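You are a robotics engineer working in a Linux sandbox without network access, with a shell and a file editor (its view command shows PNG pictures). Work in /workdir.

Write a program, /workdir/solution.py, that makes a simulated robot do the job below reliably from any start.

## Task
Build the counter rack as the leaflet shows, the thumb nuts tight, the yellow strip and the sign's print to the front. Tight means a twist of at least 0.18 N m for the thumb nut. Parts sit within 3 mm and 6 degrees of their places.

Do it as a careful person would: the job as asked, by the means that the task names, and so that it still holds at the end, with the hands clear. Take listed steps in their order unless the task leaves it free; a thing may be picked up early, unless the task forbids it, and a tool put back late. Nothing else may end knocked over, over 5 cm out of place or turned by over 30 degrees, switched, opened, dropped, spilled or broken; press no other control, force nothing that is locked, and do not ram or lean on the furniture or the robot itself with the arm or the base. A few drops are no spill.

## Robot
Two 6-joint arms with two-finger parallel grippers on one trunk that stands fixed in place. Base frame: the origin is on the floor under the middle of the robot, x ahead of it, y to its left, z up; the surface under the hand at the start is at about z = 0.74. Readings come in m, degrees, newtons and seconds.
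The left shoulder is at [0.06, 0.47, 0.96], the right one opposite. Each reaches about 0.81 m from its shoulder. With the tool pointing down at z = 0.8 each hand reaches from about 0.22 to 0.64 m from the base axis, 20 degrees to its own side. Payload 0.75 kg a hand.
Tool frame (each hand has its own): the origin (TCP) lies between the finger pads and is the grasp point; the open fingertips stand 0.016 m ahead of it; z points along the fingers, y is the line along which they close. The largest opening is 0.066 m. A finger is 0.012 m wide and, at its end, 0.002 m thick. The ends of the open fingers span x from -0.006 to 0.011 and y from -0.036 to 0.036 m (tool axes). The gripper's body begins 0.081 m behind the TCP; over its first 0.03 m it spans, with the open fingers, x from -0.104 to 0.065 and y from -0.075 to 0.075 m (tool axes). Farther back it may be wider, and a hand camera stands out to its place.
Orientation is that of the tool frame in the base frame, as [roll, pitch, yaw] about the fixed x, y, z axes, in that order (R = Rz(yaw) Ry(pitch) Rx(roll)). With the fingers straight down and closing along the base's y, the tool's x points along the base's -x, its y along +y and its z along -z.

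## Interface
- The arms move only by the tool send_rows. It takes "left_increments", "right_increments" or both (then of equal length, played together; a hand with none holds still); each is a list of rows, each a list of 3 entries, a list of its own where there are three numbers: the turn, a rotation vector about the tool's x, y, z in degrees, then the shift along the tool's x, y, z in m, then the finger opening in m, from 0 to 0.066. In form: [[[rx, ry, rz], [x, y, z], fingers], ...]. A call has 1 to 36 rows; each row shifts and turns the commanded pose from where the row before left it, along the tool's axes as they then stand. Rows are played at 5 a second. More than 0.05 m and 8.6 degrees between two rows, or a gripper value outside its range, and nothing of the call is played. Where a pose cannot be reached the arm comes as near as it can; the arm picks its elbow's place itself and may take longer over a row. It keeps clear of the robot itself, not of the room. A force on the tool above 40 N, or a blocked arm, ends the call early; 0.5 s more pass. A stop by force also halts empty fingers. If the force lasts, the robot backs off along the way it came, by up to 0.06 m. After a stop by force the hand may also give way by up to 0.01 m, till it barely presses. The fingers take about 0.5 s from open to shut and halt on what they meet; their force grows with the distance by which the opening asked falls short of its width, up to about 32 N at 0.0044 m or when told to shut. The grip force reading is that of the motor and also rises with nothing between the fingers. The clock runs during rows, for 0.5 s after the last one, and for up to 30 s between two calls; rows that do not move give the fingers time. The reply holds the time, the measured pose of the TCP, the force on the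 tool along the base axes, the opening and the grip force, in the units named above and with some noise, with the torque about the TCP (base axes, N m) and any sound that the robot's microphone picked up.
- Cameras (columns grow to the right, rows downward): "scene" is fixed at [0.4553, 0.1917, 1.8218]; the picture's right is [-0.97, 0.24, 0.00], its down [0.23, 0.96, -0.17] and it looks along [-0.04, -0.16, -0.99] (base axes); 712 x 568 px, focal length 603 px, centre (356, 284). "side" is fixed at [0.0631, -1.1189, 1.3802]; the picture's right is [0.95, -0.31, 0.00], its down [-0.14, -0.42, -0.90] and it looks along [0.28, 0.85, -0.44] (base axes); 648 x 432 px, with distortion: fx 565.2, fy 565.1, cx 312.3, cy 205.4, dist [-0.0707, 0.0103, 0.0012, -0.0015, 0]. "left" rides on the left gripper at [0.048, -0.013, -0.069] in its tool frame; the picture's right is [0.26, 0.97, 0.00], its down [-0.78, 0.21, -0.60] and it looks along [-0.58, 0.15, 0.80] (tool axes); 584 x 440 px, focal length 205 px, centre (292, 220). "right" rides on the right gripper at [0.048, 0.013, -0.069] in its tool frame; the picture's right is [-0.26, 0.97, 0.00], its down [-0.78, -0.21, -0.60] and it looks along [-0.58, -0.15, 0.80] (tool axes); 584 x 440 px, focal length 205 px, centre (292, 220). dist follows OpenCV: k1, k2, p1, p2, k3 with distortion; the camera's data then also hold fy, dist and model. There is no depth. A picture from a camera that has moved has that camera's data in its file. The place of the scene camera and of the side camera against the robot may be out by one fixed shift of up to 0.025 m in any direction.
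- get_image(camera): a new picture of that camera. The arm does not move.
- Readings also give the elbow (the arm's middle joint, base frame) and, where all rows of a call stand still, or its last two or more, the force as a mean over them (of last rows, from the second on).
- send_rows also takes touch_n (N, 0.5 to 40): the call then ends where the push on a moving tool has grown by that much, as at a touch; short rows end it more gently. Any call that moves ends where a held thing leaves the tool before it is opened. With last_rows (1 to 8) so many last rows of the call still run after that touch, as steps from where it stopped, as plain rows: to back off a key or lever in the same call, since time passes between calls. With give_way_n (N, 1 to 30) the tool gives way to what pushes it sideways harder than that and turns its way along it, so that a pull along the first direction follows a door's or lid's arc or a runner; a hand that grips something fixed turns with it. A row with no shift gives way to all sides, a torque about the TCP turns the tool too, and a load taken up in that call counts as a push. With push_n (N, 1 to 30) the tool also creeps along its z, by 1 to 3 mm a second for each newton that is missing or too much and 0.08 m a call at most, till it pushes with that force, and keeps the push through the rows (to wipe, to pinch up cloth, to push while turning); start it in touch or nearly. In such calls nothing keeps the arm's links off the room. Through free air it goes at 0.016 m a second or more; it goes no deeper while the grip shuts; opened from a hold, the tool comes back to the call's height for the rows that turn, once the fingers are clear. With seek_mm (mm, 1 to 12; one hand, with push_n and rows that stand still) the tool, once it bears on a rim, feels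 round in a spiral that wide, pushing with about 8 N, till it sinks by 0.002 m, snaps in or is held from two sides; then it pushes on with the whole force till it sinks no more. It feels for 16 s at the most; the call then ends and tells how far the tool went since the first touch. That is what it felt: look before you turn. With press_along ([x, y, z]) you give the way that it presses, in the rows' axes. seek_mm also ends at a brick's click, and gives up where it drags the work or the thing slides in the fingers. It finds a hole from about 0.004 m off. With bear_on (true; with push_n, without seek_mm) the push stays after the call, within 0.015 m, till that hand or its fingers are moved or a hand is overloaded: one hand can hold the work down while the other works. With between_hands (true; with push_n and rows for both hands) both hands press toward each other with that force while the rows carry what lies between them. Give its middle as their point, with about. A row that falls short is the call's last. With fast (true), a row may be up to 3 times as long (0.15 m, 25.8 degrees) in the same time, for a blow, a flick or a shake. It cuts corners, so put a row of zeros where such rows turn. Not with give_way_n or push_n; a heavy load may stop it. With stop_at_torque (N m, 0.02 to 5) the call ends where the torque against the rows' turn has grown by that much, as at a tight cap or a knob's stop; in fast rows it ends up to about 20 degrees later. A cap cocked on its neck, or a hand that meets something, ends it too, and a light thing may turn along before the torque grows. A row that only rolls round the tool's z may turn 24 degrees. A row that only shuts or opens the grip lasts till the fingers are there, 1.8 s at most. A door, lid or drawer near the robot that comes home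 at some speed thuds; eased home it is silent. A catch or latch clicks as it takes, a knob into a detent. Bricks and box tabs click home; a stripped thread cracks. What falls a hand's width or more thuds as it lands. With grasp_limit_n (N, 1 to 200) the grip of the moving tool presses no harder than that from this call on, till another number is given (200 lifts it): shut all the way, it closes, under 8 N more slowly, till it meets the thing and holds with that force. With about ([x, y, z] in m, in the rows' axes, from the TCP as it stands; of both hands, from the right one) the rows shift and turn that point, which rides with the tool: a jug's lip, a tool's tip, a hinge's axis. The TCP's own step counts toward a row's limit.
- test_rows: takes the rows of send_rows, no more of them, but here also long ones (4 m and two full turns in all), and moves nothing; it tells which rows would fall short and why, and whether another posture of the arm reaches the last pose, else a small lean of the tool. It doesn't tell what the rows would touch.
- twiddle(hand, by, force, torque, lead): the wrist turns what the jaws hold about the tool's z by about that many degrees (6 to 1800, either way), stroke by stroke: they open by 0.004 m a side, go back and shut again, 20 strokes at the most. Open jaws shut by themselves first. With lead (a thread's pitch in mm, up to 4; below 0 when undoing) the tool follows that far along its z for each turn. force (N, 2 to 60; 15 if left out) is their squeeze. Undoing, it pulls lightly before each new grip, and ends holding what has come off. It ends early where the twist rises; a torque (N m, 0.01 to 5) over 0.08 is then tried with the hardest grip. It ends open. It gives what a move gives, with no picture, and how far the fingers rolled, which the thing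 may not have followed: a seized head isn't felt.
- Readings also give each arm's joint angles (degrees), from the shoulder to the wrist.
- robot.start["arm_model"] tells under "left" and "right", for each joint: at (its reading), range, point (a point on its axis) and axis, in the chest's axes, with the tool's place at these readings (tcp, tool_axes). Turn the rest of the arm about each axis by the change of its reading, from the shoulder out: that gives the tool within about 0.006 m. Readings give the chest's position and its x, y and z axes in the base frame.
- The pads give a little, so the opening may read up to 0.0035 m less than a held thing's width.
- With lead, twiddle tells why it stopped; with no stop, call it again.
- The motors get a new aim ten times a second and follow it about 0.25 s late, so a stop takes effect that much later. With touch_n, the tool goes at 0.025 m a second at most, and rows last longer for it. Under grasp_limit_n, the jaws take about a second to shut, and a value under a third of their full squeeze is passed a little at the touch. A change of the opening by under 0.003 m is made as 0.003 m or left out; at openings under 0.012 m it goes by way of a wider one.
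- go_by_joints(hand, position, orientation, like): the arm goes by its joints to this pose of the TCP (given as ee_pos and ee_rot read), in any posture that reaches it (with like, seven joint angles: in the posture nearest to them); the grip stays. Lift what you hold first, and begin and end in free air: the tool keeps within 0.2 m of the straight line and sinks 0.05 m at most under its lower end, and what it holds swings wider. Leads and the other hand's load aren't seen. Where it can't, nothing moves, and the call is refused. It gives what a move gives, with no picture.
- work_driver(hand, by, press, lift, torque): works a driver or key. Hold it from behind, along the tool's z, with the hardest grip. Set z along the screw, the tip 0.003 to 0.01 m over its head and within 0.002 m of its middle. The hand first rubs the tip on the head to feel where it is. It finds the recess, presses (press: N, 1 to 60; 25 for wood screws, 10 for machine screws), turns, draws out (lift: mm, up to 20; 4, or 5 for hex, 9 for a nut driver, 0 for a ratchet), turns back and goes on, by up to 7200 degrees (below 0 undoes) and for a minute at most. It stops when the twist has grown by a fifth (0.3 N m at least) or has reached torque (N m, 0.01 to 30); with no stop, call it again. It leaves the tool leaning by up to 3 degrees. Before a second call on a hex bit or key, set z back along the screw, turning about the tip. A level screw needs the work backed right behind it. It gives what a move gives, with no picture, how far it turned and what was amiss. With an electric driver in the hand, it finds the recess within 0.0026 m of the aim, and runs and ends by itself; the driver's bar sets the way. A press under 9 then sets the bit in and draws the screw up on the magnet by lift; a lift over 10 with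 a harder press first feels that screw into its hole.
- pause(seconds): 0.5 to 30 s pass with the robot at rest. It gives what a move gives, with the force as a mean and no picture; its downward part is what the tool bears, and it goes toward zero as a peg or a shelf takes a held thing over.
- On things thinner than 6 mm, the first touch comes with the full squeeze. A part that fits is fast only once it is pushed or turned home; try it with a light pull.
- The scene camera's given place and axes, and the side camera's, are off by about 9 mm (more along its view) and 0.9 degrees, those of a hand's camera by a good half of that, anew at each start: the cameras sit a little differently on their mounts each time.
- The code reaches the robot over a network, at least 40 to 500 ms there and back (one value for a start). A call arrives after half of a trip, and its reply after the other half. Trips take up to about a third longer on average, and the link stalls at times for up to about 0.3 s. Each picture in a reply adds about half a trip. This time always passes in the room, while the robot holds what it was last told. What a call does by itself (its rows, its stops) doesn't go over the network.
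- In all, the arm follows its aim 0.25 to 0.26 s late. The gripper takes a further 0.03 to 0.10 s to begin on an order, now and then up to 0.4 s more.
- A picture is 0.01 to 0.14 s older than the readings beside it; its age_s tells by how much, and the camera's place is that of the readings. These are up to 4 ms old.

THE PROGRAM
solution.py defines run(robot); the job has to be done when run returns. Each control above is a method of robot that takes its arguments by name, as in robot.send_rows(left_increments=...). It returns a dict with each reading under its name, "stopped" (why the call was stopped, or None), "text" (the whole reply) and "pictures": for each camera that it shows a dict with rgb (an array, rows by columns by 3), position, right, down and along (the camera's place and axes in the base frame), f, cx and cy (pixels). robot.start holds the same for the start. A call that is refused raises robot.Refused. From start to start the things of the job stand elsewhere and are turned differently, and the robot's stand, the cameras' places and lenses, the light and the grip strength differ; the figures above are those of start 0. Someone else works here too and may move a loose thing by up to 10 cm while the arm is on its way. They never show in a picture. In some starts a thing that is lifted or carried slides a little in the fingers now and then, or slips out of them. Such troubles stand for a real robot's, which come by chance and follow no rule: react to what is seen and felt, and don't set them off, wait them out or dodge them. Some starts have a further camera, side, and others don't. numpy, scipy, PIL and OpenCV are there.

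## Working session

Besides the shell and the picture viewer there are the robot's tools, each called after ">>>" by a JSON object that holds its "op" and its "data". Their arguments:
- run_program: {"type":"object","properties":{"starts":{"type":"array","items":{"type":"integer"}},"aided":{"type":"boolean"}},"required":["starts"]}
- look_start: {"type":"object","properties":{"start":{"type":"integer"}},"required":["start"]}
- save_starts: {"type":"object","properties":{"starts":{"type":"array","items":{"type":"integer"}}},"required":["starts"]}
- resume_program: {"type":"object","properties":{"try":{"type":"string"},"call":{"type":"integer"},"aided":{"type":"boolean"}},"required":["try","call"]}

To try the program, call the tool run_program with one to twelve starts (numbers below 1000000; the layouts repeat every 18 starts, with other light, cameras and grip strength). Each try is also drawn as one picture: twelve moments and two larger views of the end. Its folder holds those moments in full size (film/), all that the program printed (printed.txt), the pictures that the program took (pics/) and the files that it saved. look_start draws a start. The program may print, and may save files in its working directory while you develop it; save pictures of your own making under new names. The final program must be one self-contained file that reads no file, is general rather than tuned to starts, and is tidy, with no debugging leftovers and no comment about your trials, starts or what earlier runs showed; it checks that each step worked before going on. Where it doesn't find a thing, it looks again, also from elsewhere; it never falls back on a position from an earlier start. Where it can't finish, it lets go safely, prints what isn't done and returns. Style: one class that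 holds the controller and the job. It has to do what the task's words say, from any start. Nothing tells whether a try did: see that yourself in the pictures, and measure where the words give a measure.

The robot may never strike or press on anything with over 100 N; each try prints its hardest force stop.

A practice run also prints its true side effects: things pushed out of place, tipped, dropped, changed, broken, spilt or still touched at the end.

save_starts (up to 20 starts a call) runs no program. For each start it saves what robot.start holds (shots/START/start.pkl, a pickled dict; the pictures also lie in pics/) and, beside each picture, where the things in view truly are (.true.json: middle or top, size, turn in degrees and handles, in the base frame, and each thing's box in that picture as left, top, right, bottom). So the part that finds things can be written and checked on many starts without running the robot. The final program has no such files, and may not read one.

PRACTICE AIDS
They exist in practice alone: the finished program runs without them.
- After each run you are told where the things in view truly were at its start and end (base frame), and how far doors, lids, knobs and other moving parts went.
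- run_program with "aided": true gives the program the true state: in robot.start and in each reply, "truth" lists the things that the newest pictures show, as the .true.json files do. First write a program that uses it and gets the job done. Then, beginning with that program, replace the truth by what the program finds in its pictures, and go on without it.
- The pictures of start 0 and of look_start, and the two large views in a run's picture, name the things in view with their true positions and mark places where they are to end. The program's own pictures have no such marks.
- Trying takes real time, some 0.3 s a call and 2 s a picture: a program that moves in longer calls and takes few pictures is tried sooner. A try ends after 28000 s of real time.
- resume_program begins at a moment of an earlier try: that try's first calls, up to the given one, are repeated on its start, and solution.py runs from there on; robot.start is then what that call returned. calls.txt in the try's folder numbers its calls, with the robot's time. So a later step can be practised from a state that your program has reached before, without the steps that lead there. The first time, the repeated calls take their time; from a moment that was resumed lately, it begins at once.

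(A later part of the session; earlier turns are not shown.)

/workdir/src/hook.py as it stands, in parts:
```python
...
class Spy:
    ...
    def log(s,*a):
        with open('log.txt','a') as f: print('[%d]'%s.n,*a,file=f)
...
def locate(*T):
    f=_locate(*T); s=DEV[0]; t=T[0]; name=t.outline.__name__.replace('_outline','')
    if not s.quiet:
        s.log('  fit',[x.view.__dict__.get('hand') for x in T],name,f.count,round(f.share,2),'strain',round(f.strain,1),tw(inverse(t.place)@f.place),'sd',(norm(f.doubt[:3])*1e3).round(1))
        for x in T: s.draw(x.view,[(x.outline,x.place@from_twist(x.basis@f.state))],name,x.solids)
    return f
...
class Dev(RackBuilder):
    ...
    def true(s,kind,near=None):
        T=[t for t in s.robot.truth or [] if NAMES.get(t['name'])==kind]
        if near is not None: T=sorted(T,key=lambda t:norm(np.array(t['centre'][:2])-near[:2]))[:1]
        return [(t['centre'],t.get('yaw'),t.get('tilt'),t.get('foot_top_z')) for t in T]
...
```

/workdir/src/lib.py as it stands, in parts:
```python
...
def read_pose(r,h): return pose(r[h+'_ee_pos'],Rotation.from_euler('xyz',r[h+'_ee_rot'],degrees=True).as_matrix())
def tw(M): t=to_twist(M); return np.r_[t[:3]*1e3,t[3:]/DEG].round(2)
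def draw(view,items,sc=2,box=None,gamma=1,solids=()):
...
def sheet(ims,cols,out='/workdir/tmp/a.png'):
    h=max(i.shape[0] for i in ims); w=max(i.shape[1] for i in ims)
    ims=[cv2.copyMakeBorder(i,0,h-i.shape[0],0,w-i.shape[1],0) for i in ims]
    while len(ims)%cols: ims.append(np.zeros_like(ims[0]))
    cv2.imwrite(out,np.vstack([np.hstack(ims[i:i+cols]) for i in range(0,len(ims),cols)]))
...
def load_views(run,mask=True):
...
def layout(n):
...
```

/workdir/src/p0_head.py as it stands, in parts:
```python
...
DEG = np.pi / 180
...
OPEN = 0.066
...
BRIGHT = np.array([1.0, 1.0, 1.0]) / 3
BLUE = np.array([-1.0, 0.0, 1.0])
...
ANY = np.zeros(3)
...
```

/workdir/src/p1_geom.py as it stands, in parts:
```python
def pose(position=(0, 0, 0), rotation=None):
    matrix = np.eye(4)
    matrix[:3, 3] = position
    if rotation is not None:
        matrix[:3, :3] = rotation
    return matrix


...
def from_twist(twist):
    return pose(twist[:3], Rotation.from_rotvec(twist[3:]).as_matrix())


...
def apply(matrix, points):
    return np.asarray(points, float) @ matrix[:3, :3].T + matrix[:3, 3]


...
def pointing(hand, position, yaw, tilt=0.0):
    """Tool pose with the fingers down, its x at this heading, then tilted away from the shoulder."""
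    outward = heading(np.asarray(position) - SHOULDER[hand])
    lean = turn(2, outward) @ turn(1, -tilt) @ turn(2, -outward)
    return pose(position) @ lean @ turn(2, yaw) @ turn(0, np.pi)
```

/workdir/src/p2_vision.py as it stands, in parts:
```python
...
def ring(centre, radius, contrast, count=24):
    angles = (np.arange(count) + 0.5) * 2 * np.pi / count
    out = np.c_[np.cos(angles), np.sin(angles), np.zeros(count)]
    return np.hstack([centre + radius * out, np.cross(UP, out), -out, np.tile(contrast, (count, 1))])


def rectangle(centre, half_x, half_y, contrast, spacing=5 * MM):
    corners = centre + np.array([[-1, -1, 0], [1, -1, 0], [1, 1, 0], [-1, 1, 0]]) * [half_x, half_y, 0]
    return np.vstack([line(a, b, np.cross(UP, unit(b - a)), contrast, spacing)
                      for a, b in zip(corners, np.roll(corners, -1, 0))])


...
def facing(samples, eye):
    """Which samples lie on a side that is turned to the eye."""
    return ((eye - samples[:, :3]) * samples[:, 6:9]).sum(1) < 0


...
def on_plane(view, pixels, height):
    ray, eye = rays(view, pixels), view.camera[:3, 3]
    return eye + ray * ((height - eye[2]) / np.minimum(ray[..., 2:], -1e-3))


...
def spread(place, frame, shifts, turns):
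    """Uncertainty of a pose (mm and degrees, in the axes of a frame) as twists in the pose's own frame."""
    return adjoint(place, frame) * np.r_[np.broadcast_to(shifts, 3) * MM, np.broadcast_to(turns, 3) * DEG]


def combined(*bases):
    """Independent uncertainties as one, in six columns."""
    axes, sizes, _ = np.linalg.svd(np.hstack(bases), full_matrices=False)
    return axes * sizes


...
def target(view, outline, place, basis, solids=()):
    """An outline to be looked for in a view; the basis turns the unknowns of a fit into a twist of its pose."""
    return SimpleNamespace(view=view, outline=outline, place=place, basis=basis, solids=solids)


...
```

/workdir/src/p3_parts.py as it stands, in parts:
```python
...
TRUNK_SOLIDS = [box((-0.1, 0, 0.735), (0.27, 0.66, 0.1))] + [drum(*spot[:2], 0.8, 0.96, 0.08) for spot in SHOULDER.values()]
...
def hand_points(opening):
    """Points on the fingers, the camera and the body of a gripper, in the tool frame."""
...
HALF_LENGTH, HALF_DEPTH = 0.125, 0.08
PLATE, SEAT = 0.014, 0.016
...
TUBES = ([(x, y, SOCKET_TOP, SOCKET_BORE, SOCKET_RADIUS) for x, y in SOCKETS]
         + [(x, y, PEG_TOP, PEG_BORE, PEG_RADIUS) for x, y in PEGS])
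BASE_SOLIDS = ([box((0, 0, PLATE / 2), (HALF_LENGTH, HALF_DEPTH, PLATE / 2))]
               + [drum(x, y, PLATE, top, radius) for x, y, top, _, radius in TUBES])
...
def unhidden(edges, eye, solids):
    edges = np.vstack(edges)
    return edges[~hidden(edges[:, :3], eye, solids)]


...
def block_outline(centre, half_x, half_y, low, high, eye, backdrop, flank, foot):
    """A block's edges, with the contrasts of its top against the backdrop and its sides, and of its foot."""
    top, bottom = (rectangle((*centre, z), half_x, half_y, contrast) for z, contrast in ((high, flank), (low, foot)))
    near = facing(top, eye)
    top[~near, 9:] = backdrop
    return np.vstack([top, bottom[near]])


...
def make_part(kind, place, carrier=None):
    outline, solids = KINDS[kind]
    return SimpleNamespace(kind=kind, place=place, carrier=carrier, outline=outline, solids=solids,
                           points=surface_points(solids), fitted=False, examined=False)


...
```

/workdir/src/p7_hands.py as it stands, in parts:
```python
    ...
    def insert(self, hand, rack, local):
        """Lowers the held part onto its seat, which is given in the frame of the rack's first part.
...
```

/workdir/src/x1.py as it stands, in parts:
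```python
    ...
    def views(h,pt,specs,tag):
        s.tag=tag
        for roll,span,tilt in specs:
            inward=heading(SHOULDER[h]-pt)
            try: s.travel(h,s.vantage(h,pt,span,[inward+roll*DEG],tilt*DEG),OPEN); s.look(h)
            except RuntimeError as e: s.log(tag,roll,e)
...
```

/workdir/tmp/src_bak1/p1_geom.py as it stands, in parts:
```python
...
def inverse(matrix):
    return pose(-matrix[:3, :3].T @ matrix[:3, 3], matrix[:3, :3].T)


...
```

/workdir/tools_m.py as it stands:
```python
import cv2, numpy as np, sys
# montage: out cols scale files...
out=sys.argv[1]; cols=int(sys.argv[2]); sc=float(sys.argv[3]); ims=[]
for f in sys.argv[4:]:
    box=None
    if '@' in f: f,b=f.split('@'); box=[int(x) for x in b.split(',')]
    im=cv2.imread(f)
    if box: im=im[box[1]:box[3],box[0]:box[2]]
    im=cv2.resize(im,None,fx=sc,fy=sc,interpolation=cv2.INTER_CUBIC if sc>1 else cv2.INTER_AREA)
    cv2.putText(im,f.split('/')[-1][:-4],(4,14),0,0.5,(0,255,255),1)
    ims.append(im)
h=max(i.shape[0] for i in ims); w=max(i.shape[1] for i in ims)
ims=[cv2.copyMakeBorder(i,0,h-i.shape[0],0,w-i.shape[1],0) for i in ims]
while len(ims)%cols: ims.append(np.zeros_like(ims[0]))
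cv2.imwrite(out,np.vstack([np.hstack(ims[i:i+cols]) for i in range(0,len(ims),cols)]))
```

View /workdir/tmp/a.png

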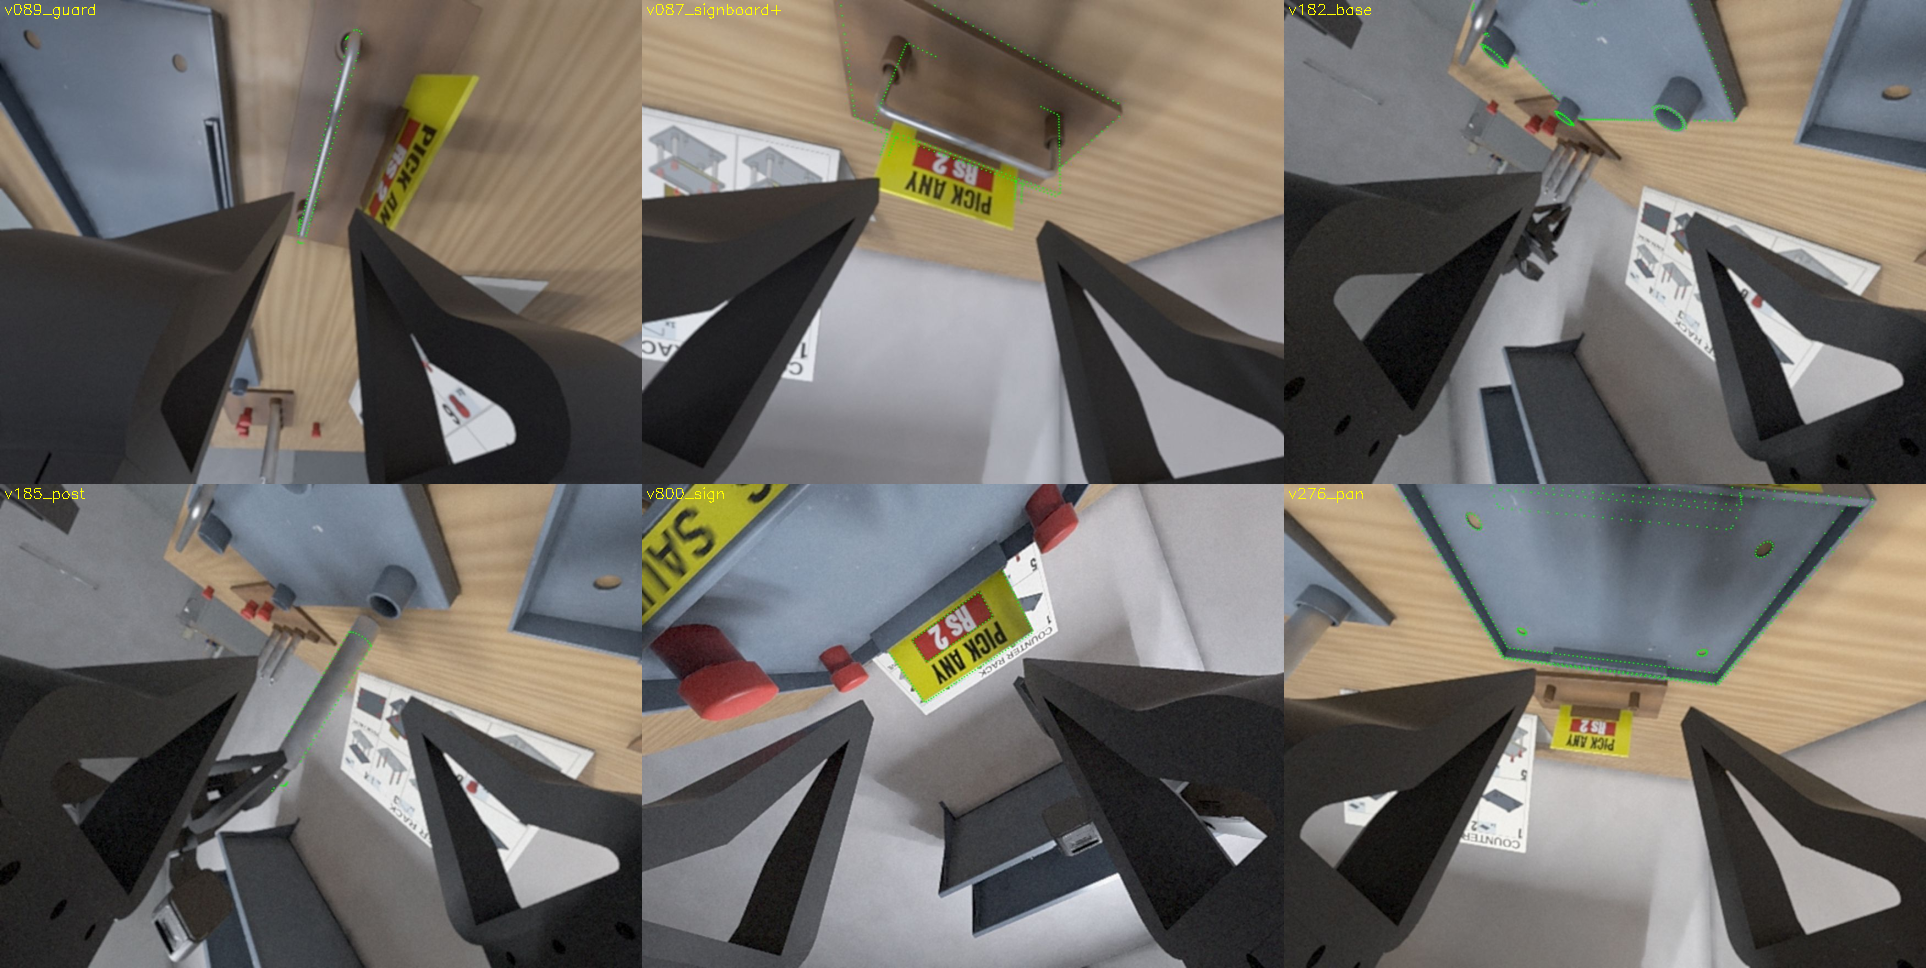

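View /workdir/runs/033_start20/film.png

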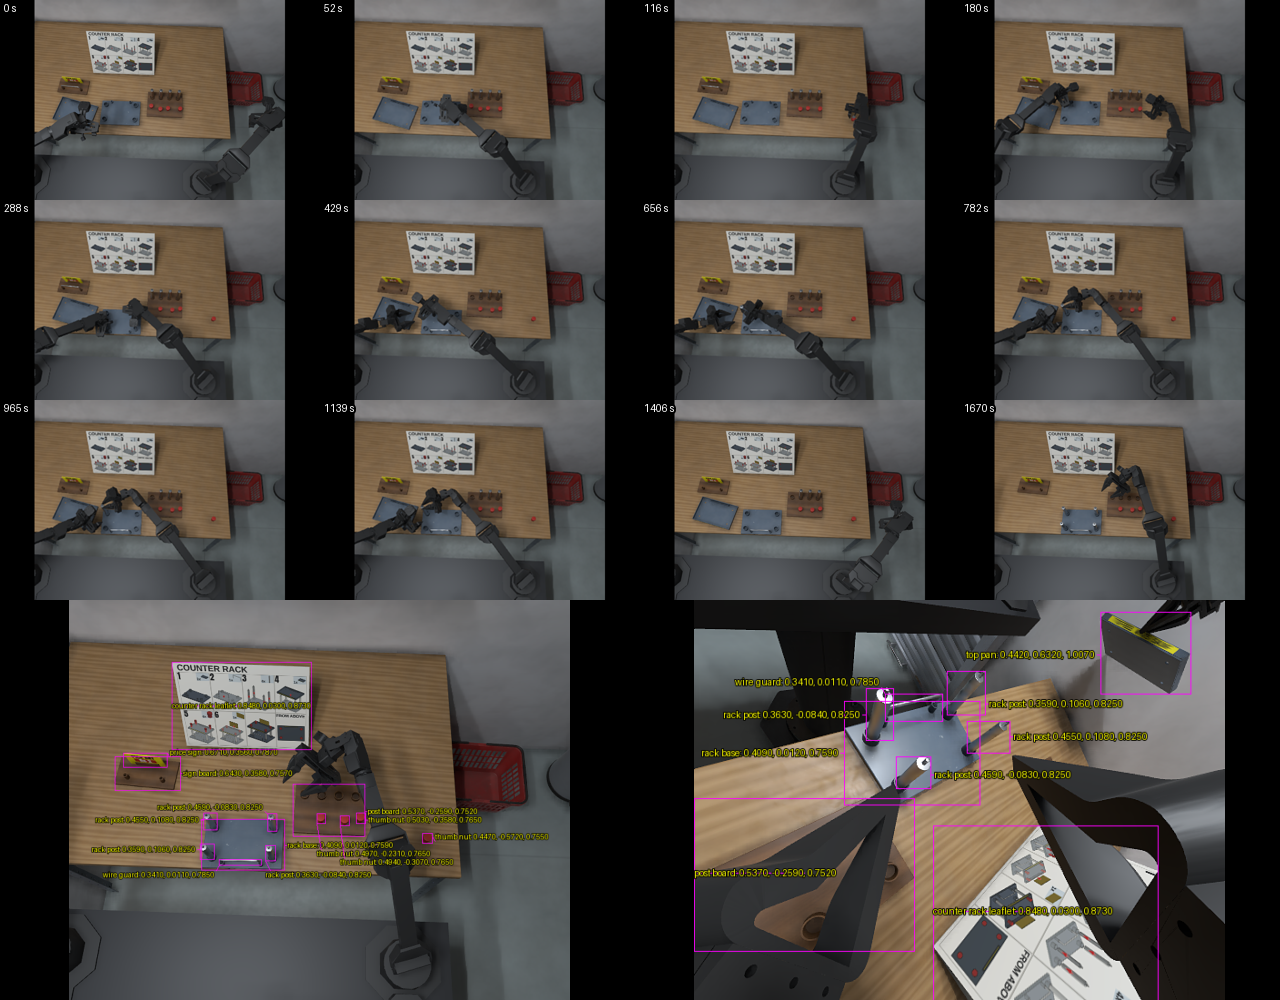

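```bash
cd /workdir; ls runs/033_start36/pics | tail -14; ls shots/*/pics/*side.png | head -3; python3 tools_m.py tmp/a.png 3 1.0 start0/pics/000_side.png $(ls shots/*/pics/*side.png | sed -n '2p;5p') $(ls runs/033_start36/pics/*left.png | tail -3)
```

```text
386_left.json
386_left.png
387_right.json
387_right.png
393_left.json
393_left.png
394_right.json
394_right.png
407_scene.json
407_scene.png
409_right.json
409_right.png
413_left.json
413_left.png
shots/0/pics/000_side.png
shots/1/pics/000_side.png
shots/10/pics/000_side.png
```

View /workdir/tmp/a.png

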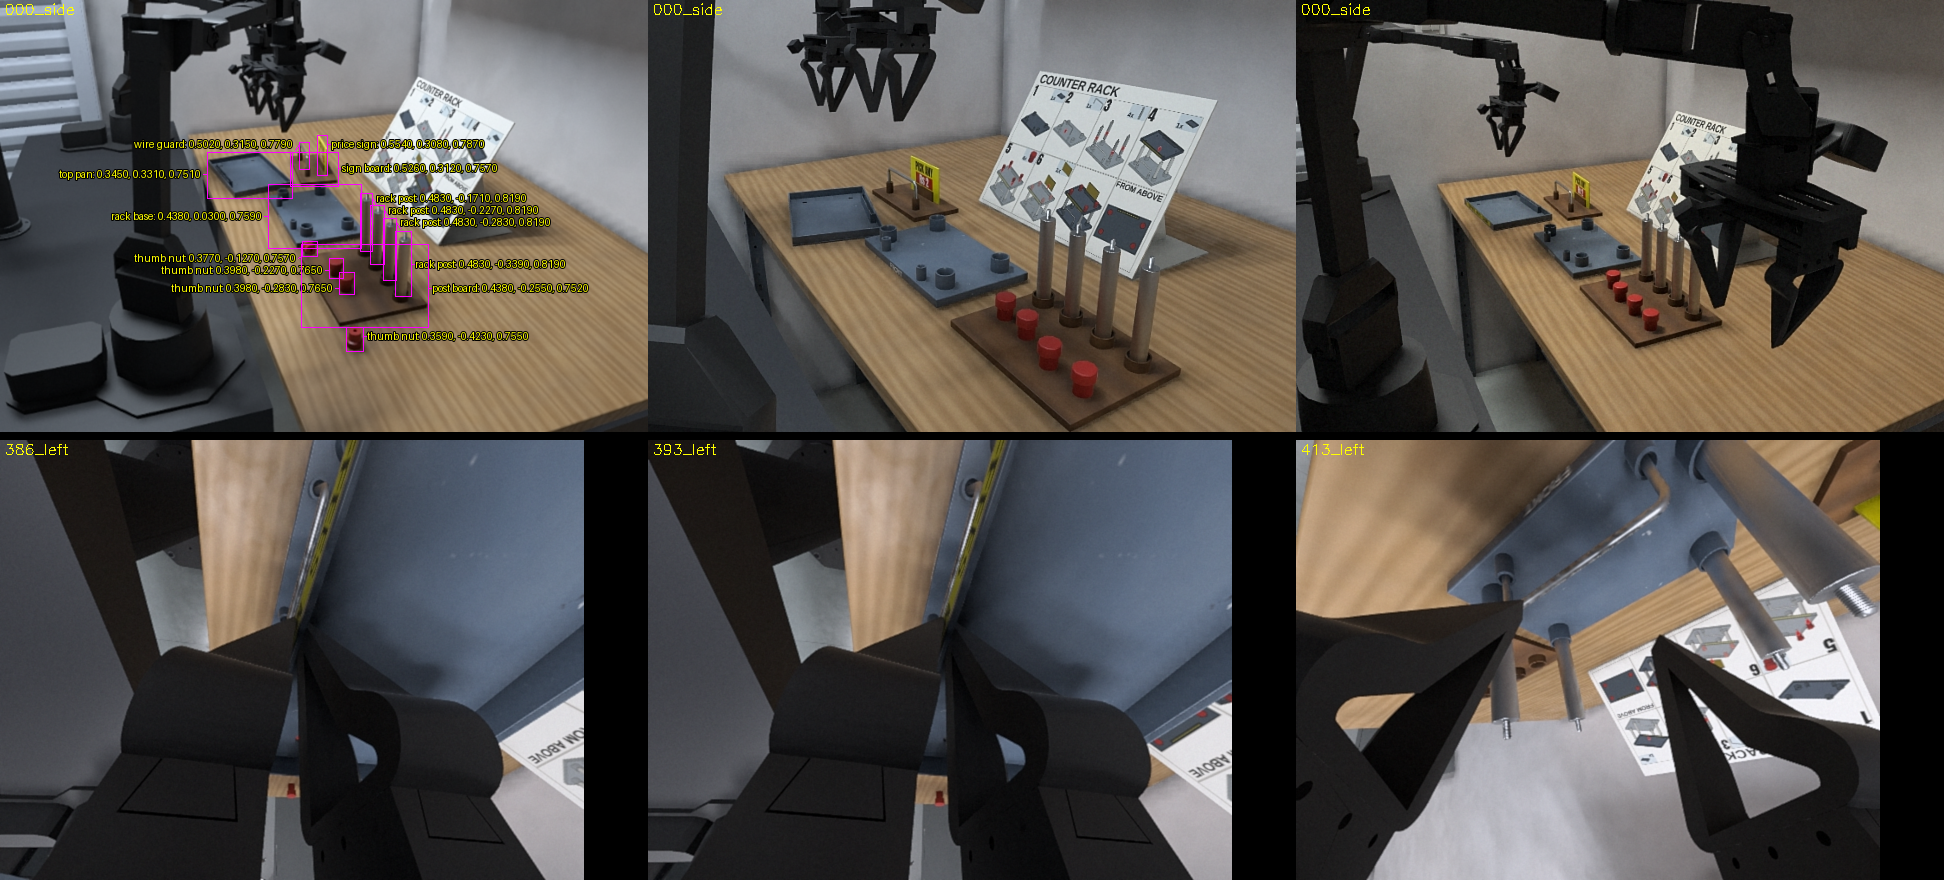

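```bash
cd /workdir; cat src/lib.py | head -40; python3 - <<'EOF'
import sys; sys.path.insert(0,'/workdir/src')
from lib import *
import json
for s in (0,1,10):
    j=json.load(open(f'/workdir/shots/{s}/pics/000_side.json')); print({k:j[k] for k in j if k in('position','f','dist')})
    T=json.load(open(f'/workdir/shots/{s}/pics/000_side.true.json'))
    print([ (t['name'],t['centre']) for t in T['things'] if 'leaf' in t['name']], [k for k in T])
    px={0:[(190,135)],1:[(726-648,178),(1000-648,118)],10:[(1438-1296,184),(1620-1296,150)]}[s]
    K=np.array([[j['f'],0,j['cx']],[0,j.get('fy',j['f']),j['cy']],[0,0,1]])
    u=cv2.undistortPoints(np.array(px,float)[:,None],K,np.array(j.get('dist',[0]*5)))[:,0]
    R=np.array([j['right'],j['down'],j['along']]).T; e=np.array(j['position'])
    for a in u:
        r=R@np.r_[a,1]; print(s,(e+r*(0.74-e[2])/r[2]).round(3))
EOF
```

```text
import glob,pickle,json,time,sys
for _f in sorted(glob.glob('/workdir/src/p[0-4]*_*.py')): exec(open(_f).read())
np.set_printoptions(precision=4, suppress=True, linewidth=170)
def read_pose(r,h): return pose(r[h+'_ee_pos'],Rotation.from_euler('xyz',r[h+'_ee_rot'],degrees=True).as_matrix())
def tw(M): t=to_twist(M); return np.r_[t[:3]*1e3,t[3:]/DEG].round(2)
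def draw(view,items,sc=2,box=None,gamma=1,solids=()):
    im=(255*(view.rgb[...,::-1]/255.)**gamma).astype(np.uint8)
    im=cv2.resize(im,None,fx=sc,fy=sc,interpolation=cv2.INTER_CUBIC)
    for k,(outline,place) in enumerate(items):
        s,px,n=edges_in(view,outline,place,solids); ok=in_sight(view,px)
        col=[(0,255,0),(255,0,255),(0,255,255),(255,255,0)][k%4]
        for u in px[ok]: cv2.circle(im,tuple((((u+.5)*sc-.5)*16).round().astype(int)),14,col,-1,cv2.LINE_AA,4)
    if box is not None: im=im[max(0,int(box[1]*sc)):int(box[3]*sc),max(0,int(box[0]*sc)):int(box[2]*sc)]
    return im
import os
if os.path.exists('/workdir/tmp/a.png'): os.remove('/workdir/tmp/a.png')
def sheet(ims,cols,out='/workdir/tmp/a.png'):
    h=max(i.shape[0] for i in ims); w=max(i.shape[1] for i in ims)
    ims=[cv2.copyMakeBorder(i,0,h-i.shape[0],0,w-i.shape[1],0) for i in ims]
    while len(ims)%cols: ims.append(np.zeros_like(ims[0]))
    cv2.imwrite(out,np.vstack([np.hstack(ims[i:i+cols]) for i in range(0,len(ims),cols)]))
def shape_fit(obs,make,par,free,widths=(4,3,3,2,2,1.5,1.5,1.5),prior=0.004):
    """obs: list of dict(view,key,extra); poses: shared by key -> (place,basis). make(par,extra)->outline"""
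    obs,poses=obs; par=dict(par); keys=list(poses); st={k:np.zeros(poses[k][1].shape[1]) for k in keys}
    off={};n=len(free)
    for k in keys: off[k]=n; n+=len(st[k])
    p0=dict(par)
    for w in widths:
        H=np.eye(n); g=np.zeros(n); H[:len(free),:len(free)]/=prior**2; g[:len(free)]=[(p0[f]-par[f])/prior**2 for f in free]
        for k in keys: g[off[k]:off[k]+len(st[k])]=-st[k]
        stats=[]
        for o in obs:
            v=o['view']; place,B=poses[o['key']]; cur=place@from_twist(B@st[o['key']]); eye=apply(inverse(cur),v.camera[:3,3])
            S,vis=make(par,o.get('extra'),eye)
            s,px,nn=edges_in(v,lambda e:S,cur); ok=in_sight(v,px)&vis
            if not ok.any(): stats.append((0,0)); continue
            d,stg=find_edges(v,px[ok],nn[ok],s[ok,9:],w); J=[]
            f=lambda M,S_:((project(v,apply(M,S_[ok,:3]))-px[ok])*nn[ok]).sum(1)
            for fr in free:
                p2=dict(par); p2[fr]+=1e-6; J.append(f(cur,make(p2,o.get('extra'),eye)[0])/1e-6)
{'position': [0.0631, -1.1189, 1.3802], 'f': 565.2, 'dist': [-0.0707, 0.0103, 0.0012, -0.0015, 0]}
[] ['time_s', 'things']
0 [0.232 0.751 0.74 ]
{'position': [0.0685, -0.7011, 1.1502], 'f': 561.1, 'dist': [-0.0707, 0.0103, 0.0012, -0.0015, 0]}
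[] ['time_s', 'things']
1 [0.262 0.7   0.74 ]
1 [1.245 0.93  0.74 ]
{'position': [-0.0318, -1.03, 1.2365], 'f': 565.2, 'dist': [-0.0707, 0.0103, 0.0012, -0.0015, 0]}
[] ['time_s', 'things']
10 [0.675 0.81  0.74 ]
10 [1.543 0.874 0.74 ]
```

```bash
cd /workdir/tmp; grep -n "def pointing" -A8 ../src/p1_geom.py; cat > t51.py <<'EOF'
import sys; sys.path.insert(0,'/workdir/src')
from lib import *
for run,n0 in(('033_start36',354),('033_start20',927)):
    C={c[0]:c for c in pickle.load(open(f'/workdir/runs/{run}/calls.pkl','rb'))}
    V=pickle.load(open(f'/workdir/runs/{run}/views.pkl','rb')); hold=[v['hold']['left'][1] for v in V if v['hold']['left'] and v['n']<n0][-1]
    T=read_pose(C[n0-1][3],'left'); P=make_part('pan',np.eye(4)).points
    for k,r in enumerate(C[n0][2]['left_increments']):
        T=T@from_twist(np.r_[r[1],np.array(r[0])*DEG])
        if k>14: print(k+1,T[:3,3].round(3),apply(T@hold,P)[:,1].max().round(3))
    print(C[n0][3]['text'][:400])
T=pointing('left',(0.3,0.68,1.05),np.pi); print(T.round(2),apply(T,hand_points(OPEN))[:,1].max())
EOF
python3 t51.py
```

```text
117:def pointing(hand, position, yaw, tilt=0.0):
118-    """Tool pose with the fingers down, its x at this heading, then tilted away from the shoulder."""
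119-    outward = heading(np.asarray(position) - SHOULDER[hand])
120-    lean = turn(2, outward) @ turn(1, -tilt) @ turn(2, -outward)
121-    return pose(position) @ lean @ turn(2, yaw) @ turn(0, np.pi)
122-
16 [0.434 0.547 1.047] 0.748
17 [0.414 0.578 1.053] 0.775
18 [0.39  0.608 1.058] 0.798
19 [0.362 0.634 1.063] 0.817
20 [0.332 0.657 1.067] 0.83
21 [0.31 0.67 1.07] 0.835
22 [0.299 0.676 1.071] 0.837
t: 876.8
left_ee_pos: [0.4052, 0.5536, 1.0404]
left_ee_rot: [-178.5, 0.7, 155.5]
left_wrist_force: [-11.1, -3.3, -8.6]
left_wrist_torque: [-0.36, 0.27, 0.0]
left_opening: 0.0031
left_gripper_force: 30.7
left_joint angles: [-14.5, -0.4, 0.0, 94.3, 1.5, 86.5, -39.1]
left_elbow: [0.116, 0.484, 1.26]
right_ee_pos: [0.4864, -0.135, 0.9921]
right_ee_rot: [141.3, -26.7, -176.1]
right_wrist_force: [2.3, 0
16 [0.456 0.525 1.042] 0.727
17 [0.437 0.558 1.048] 0.756
18 [0.415 0.588 1.053] 0.781
19 [0.39  0.616 1.057] 0.802
20 [0.362 0.641 1.062] 0.818
21 [0.331 0.662 1.065] 0.829
22 [0.309 0.674 1.067] 0.835
23 [0.298 0.68  1.068] 0.844
t: 1669.9
left_ee_pos: [0.4046, 0.5726, 1.0442]
left_ee_rot: [179.9, -0.1, 161.5]
left_wrist_force: [-8.5, -6.4, -7.8]
left_wrist_torque: [-0.05, 0.28, -0.3]
left_opening: 0.0051
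left_gripper_force: 28.6
left_joint angles: [-16.4, 0.2, 0.0, 92.9, -0.2, 87.0, -35.0]
left_elbow: [0.1179, 0.4871, 1.26]
right_ee_pos: [0.5012, -0.1521, 1.0202]
right_ee_rot: [131.5, -22.2, -170.4]
right_wrist_force: [10
[[-1.    0.    0.    0.3 ]
 [ 0.    1.    0.    0.68]
 [ 0.    0.   -1.    1.05]
 [ 0.    0.    0.    1.  ]] 0.755
```

```bash
cd /workdir/tmp; grep -n "def load_views" -A16 ../src/lib.py; grep -n "def layout" -A14 ../src/lib.py; cat > t52.py <<'EOF'
import sys; sys.path.insert(0,'/workdir/src')
from lib import *
V=pickle.load(open('/workdir/runs/033_start42/views.pkl','rb')); v=[v for v in V if v['n']==115][0]
v=SimpleNamespace(**v); print(v.camera[:3,3])
for z in (0.80,0.82,0.835,0.85): print(z,on_plane(v,[(0,179),(582,80)],z).round(3).tolist())
L=[]
for n in range(18):
    P,e=layout(n); L.append([round(float(x),3) for x in [p for p in P if p.kind=='leaflet'][0].place[:2,3]]+[round(e,3)])
print(L)
EOF
python3 t52.py
```

```text
59:def load_views(run,mask=True):
60-    V=pickle.load(open(f'/workdir/runs/{run}/views.pkl','rb'))
61-    G=[n for n,name,kw,r in pickle.load(open(f'/workdir/runs/{run}/calls.pkl','rb')) if name=='get_image']
62-    files=sorted((f for f in glob.glob(f'/workdir/runs/{run}/pics/*.png') if '/000_' not in f),key=lambda f:int(f.split('/')[-1].split('_')[0]))
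63-    files=dict(zip(G,files[len(files)-len(G):])); out=[]
64-    for d in V:
65-        f=files[d['n']]
66-        assert d['hand'] in f,(d['hand'],f)
67-        rgb=cv2.imread(f)[...,::-1]
68-        v=make_view(dict(rgb=rgb,f=d['focal'],cx=d['centre'][0]+.5,cy=d['centre'][1]+.5),d['camera'])
69-        v.__dict__.update({k:d[k] for k in d if k not in('camera','focal','centre')}); v.file=f
70-        if mask: mask_fingers(v,v.tool,v.opening)
71-        out.append(v)
72-    return out
73-NAMES={'rack base':'base','top pan':'pan','rack post':'post','thumb nut':'nut','wire guard':'guard','price sign':'sign'}
74-def layout(n):
75-    T={}
74:def layout(n):
75-    T={}
76-    for f in glob.glob(f'/workdir/shots/{n}/pics/*.true.json'):
77-        for t in json.load(open(f))['things']: T[(t['name'],tuple(t['centre']))]=t
78-    P=[]
79-    for t in T.values():
80-        k=NAMES.get(t['name'])
81-        if k: P.append(make_part(k,shift(t['centre'][0],t['centre'][1],t['centre'][2]-t['size'][2]/2 if k in('post','nut','guard','sign') else TABLE)@turn(2,t.get('yaw',0)*DEG)))
82-    of=lambda k:[p for p in P if p.kind==k]
83-    Q=sorted(of('post'),key=lambda p:-p.place[1,3]); c=np.mean([p.place[:3,3] for p in Q],0)
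84-    P.append(make_part('post board',shift(c[0],c[1],TABLE)@turn(2,heading(Q[-1].place[:3,3]-Q[0].place[:3,3]))@shift(y=-.045)))
85-    P.append(make_part('sign board',of('guard')[0].place@shift(0,.025,-.01)))
86-    x0=round((c[0]-.045-.038)/.05)*.05+.038; edge=x0-.208
87-    P.append(make_part('leaflet',shift(edge+.42,c[1]+.285,TABLE)@turn(2,-np.pi/2)))
88-    return P,edge
[0.0806 0.0603 0.8843]
0.8 [[0.276, -0.262, 0.8], [0.302, 0.333, 0.8]]
0.82 [[0.23, -0.186, 0.82], [0.249, 0.268, 0.82]]
0.835 [[0.195, -0.128, 0.835], [0.21, 0.22, 0.835]]
0.85 [[0.16, -0.071, 0.85], [0.17, 0.171, 0.85]]
[[0.65, 0.03, 0.23], [0.7, 0.03, 0.28], [0.75, 0.025, 0.33], [0.7, 0.031, 0.28], [0.6, 0.08, 0.18], [0.7, 0.03, 0.28], [0.65, 0.08, 0.23], [0.7, 0.082, 0.28], [0.75, 0.03, 0.33], [0.65, 0.127, 0.23], [0.75, 0.08, 0.33], [0.7, 0.03, 0.28], [0.7, 0.03, 0.28], [0.75, 0.08, 0.33], [0.7, 0.13, 0.28], [0.7, 0.03, 0.28], [0.7, 0.03, 0.28], [0.7, 0.022, 0.28]]
```

```bash
cd /workdir/tmp; cat > t53.py <<'EOF'
import sys; sys.path.insert(0,'/workdir/src')
from lib import *
import re
def mk(low):
    def o(eye):
        edges=[rectangle((0,0,PLATE),HALF_LENGTH,HALF_DEPTH,BLUE)] if low is None else [block_outline((0,0),HALF_LENGTH,HALF_DEPTH,low,PLATE,eye,BLUE,BLUE+BRIGHT/2,ANY)]
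        for x, y, top, bore, radius in TUBES:
            count = int(2000 * radius)
            rim = ring((x, y, top), radius, BRIGHT, count)
            edges += [ring((x, y, top), bore, -BRIGHT, count), rim[facing(rim, eye)]]
        return unhidden(edges, eye, BASE_SOLIDS)
    return o
ims=[]
for s in (26,46,42,20,19,43,36):
    run='033_start%d'%s; V={v.n:v for v in load_views(run)}
    W=[int(m.group(1)) for m in re.finditer(r"\[(\d+)\]   fit \['\w+'\] base .*\n\[\d+\] (WATCHER|FAULT)",open(f'../runs/{run}/log.txt').read())]
    for n in W[:1]+W[3:4]:
        v=V[n]; g=v.parts[0][1]; B=combined(spread(g,pose(g[:3,3]),(4,4,1.5),(.2,.2,1.5)),spread(g,v.camera,5,1.2)); out=[]
        for low in (None,0,.002,.003,.004,.006):
            f=locate(target(v,mk(low),g,B,TRUNK_SOLIDS)); out.append('%d/%.2f'%(f.count,f.share))
            if low==.003: ims.append(draw(v,[(mk(low),f.place)],sc=1.3,gamma=.7,box=(60,0,520,240))); t=tw(inverse(g)@f.place)
        print(s,n,*out,t)
sheet(ims,3)
EOF
python3 t53.py
```

```text
26 161 127/0.35 346/0.85 340/0.83 366/0.90 327/0.80 324/0.79 [ 8.21  1.09 -4.68 -0.07 -0.95 -0.55]
26 187 279/0.78 346/0.85 346/0.85 367/0.90 332/0.82 325/0.80 [ 7.83  1.66 -4.91  0.32 -0.7  -0.33]
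46 128 153/0.43 321/0.79 343/0.84 348/0.86 323/0.79 310/0.76 [-8.44 -2.43  4.52  0.3   1.26  0.61]
46 228 303/0.85 327/0.84 324/0.84 328/0.85 317/0.82 303/0.78 [ 3.16  3.11 -1.55  1.41 -0.02  0.29]
42 97 145/0.50 145/0.50 145/0.50 145/0.50 145/0.50 145/0.50 [0.27 1.98 0.06 0.86 0.14 0.48]
42 128 129/0.45 129/0.45 129/0.45 129/0.45 129/0.45 129/0.45 [0.63 1.25 0.53 0.77 0.14 0.13]
20 139 301/0.84 386/0.95 338/0.83 389/0.96 358/0.88 337/0.83 [ 8.38  2.25 -7.06  0.36 -1.29 -0.08]
20 547 200/0.82 226/0.82 225/0.81 224/0.81 223/0.80 221/0.79 [-0.24  0.75  0.4   0.29 -0.33 -0.11]
19 97 329/0.90 377/0.92 342/0.83 347/0.84 368/0.89 332/0.80 [ 0.08  2.27 -1.94  0.07 -0.59  0.26]
19 182 122/0.64 122/0.64 122/0.64 122/0.64 122/0.64 122/0.64 [ 5.5  -8.26 -1.07 -0.11  0.17  0.14]
43 99 246/0.83 246/0.83 246/0.83 246/0.83 246/0.83 246/0.83 [ 5.67 -0.66 -5.1  -0.1  -1.41 -0.57]
43 190 152/0.87 152/0.87 152/0.87 152/0.87 152/0.87 152/0.87 [-0.84 -4.98 -1.04 -0.2   0.26 -0.31]
36 179 332/0.94 361/0.90 320/0.79 352/0.87 329/0.82 320/0.79 [ 3.21  1.22 -3.75  0.14 -1.24  0.15]
36 266 168/0.87 168/0.87 168/0.87 168/0.87 168/0.87 168/0.87 [ 1.15 -3.87  0.4   0.01  0.06 -0.41]
```

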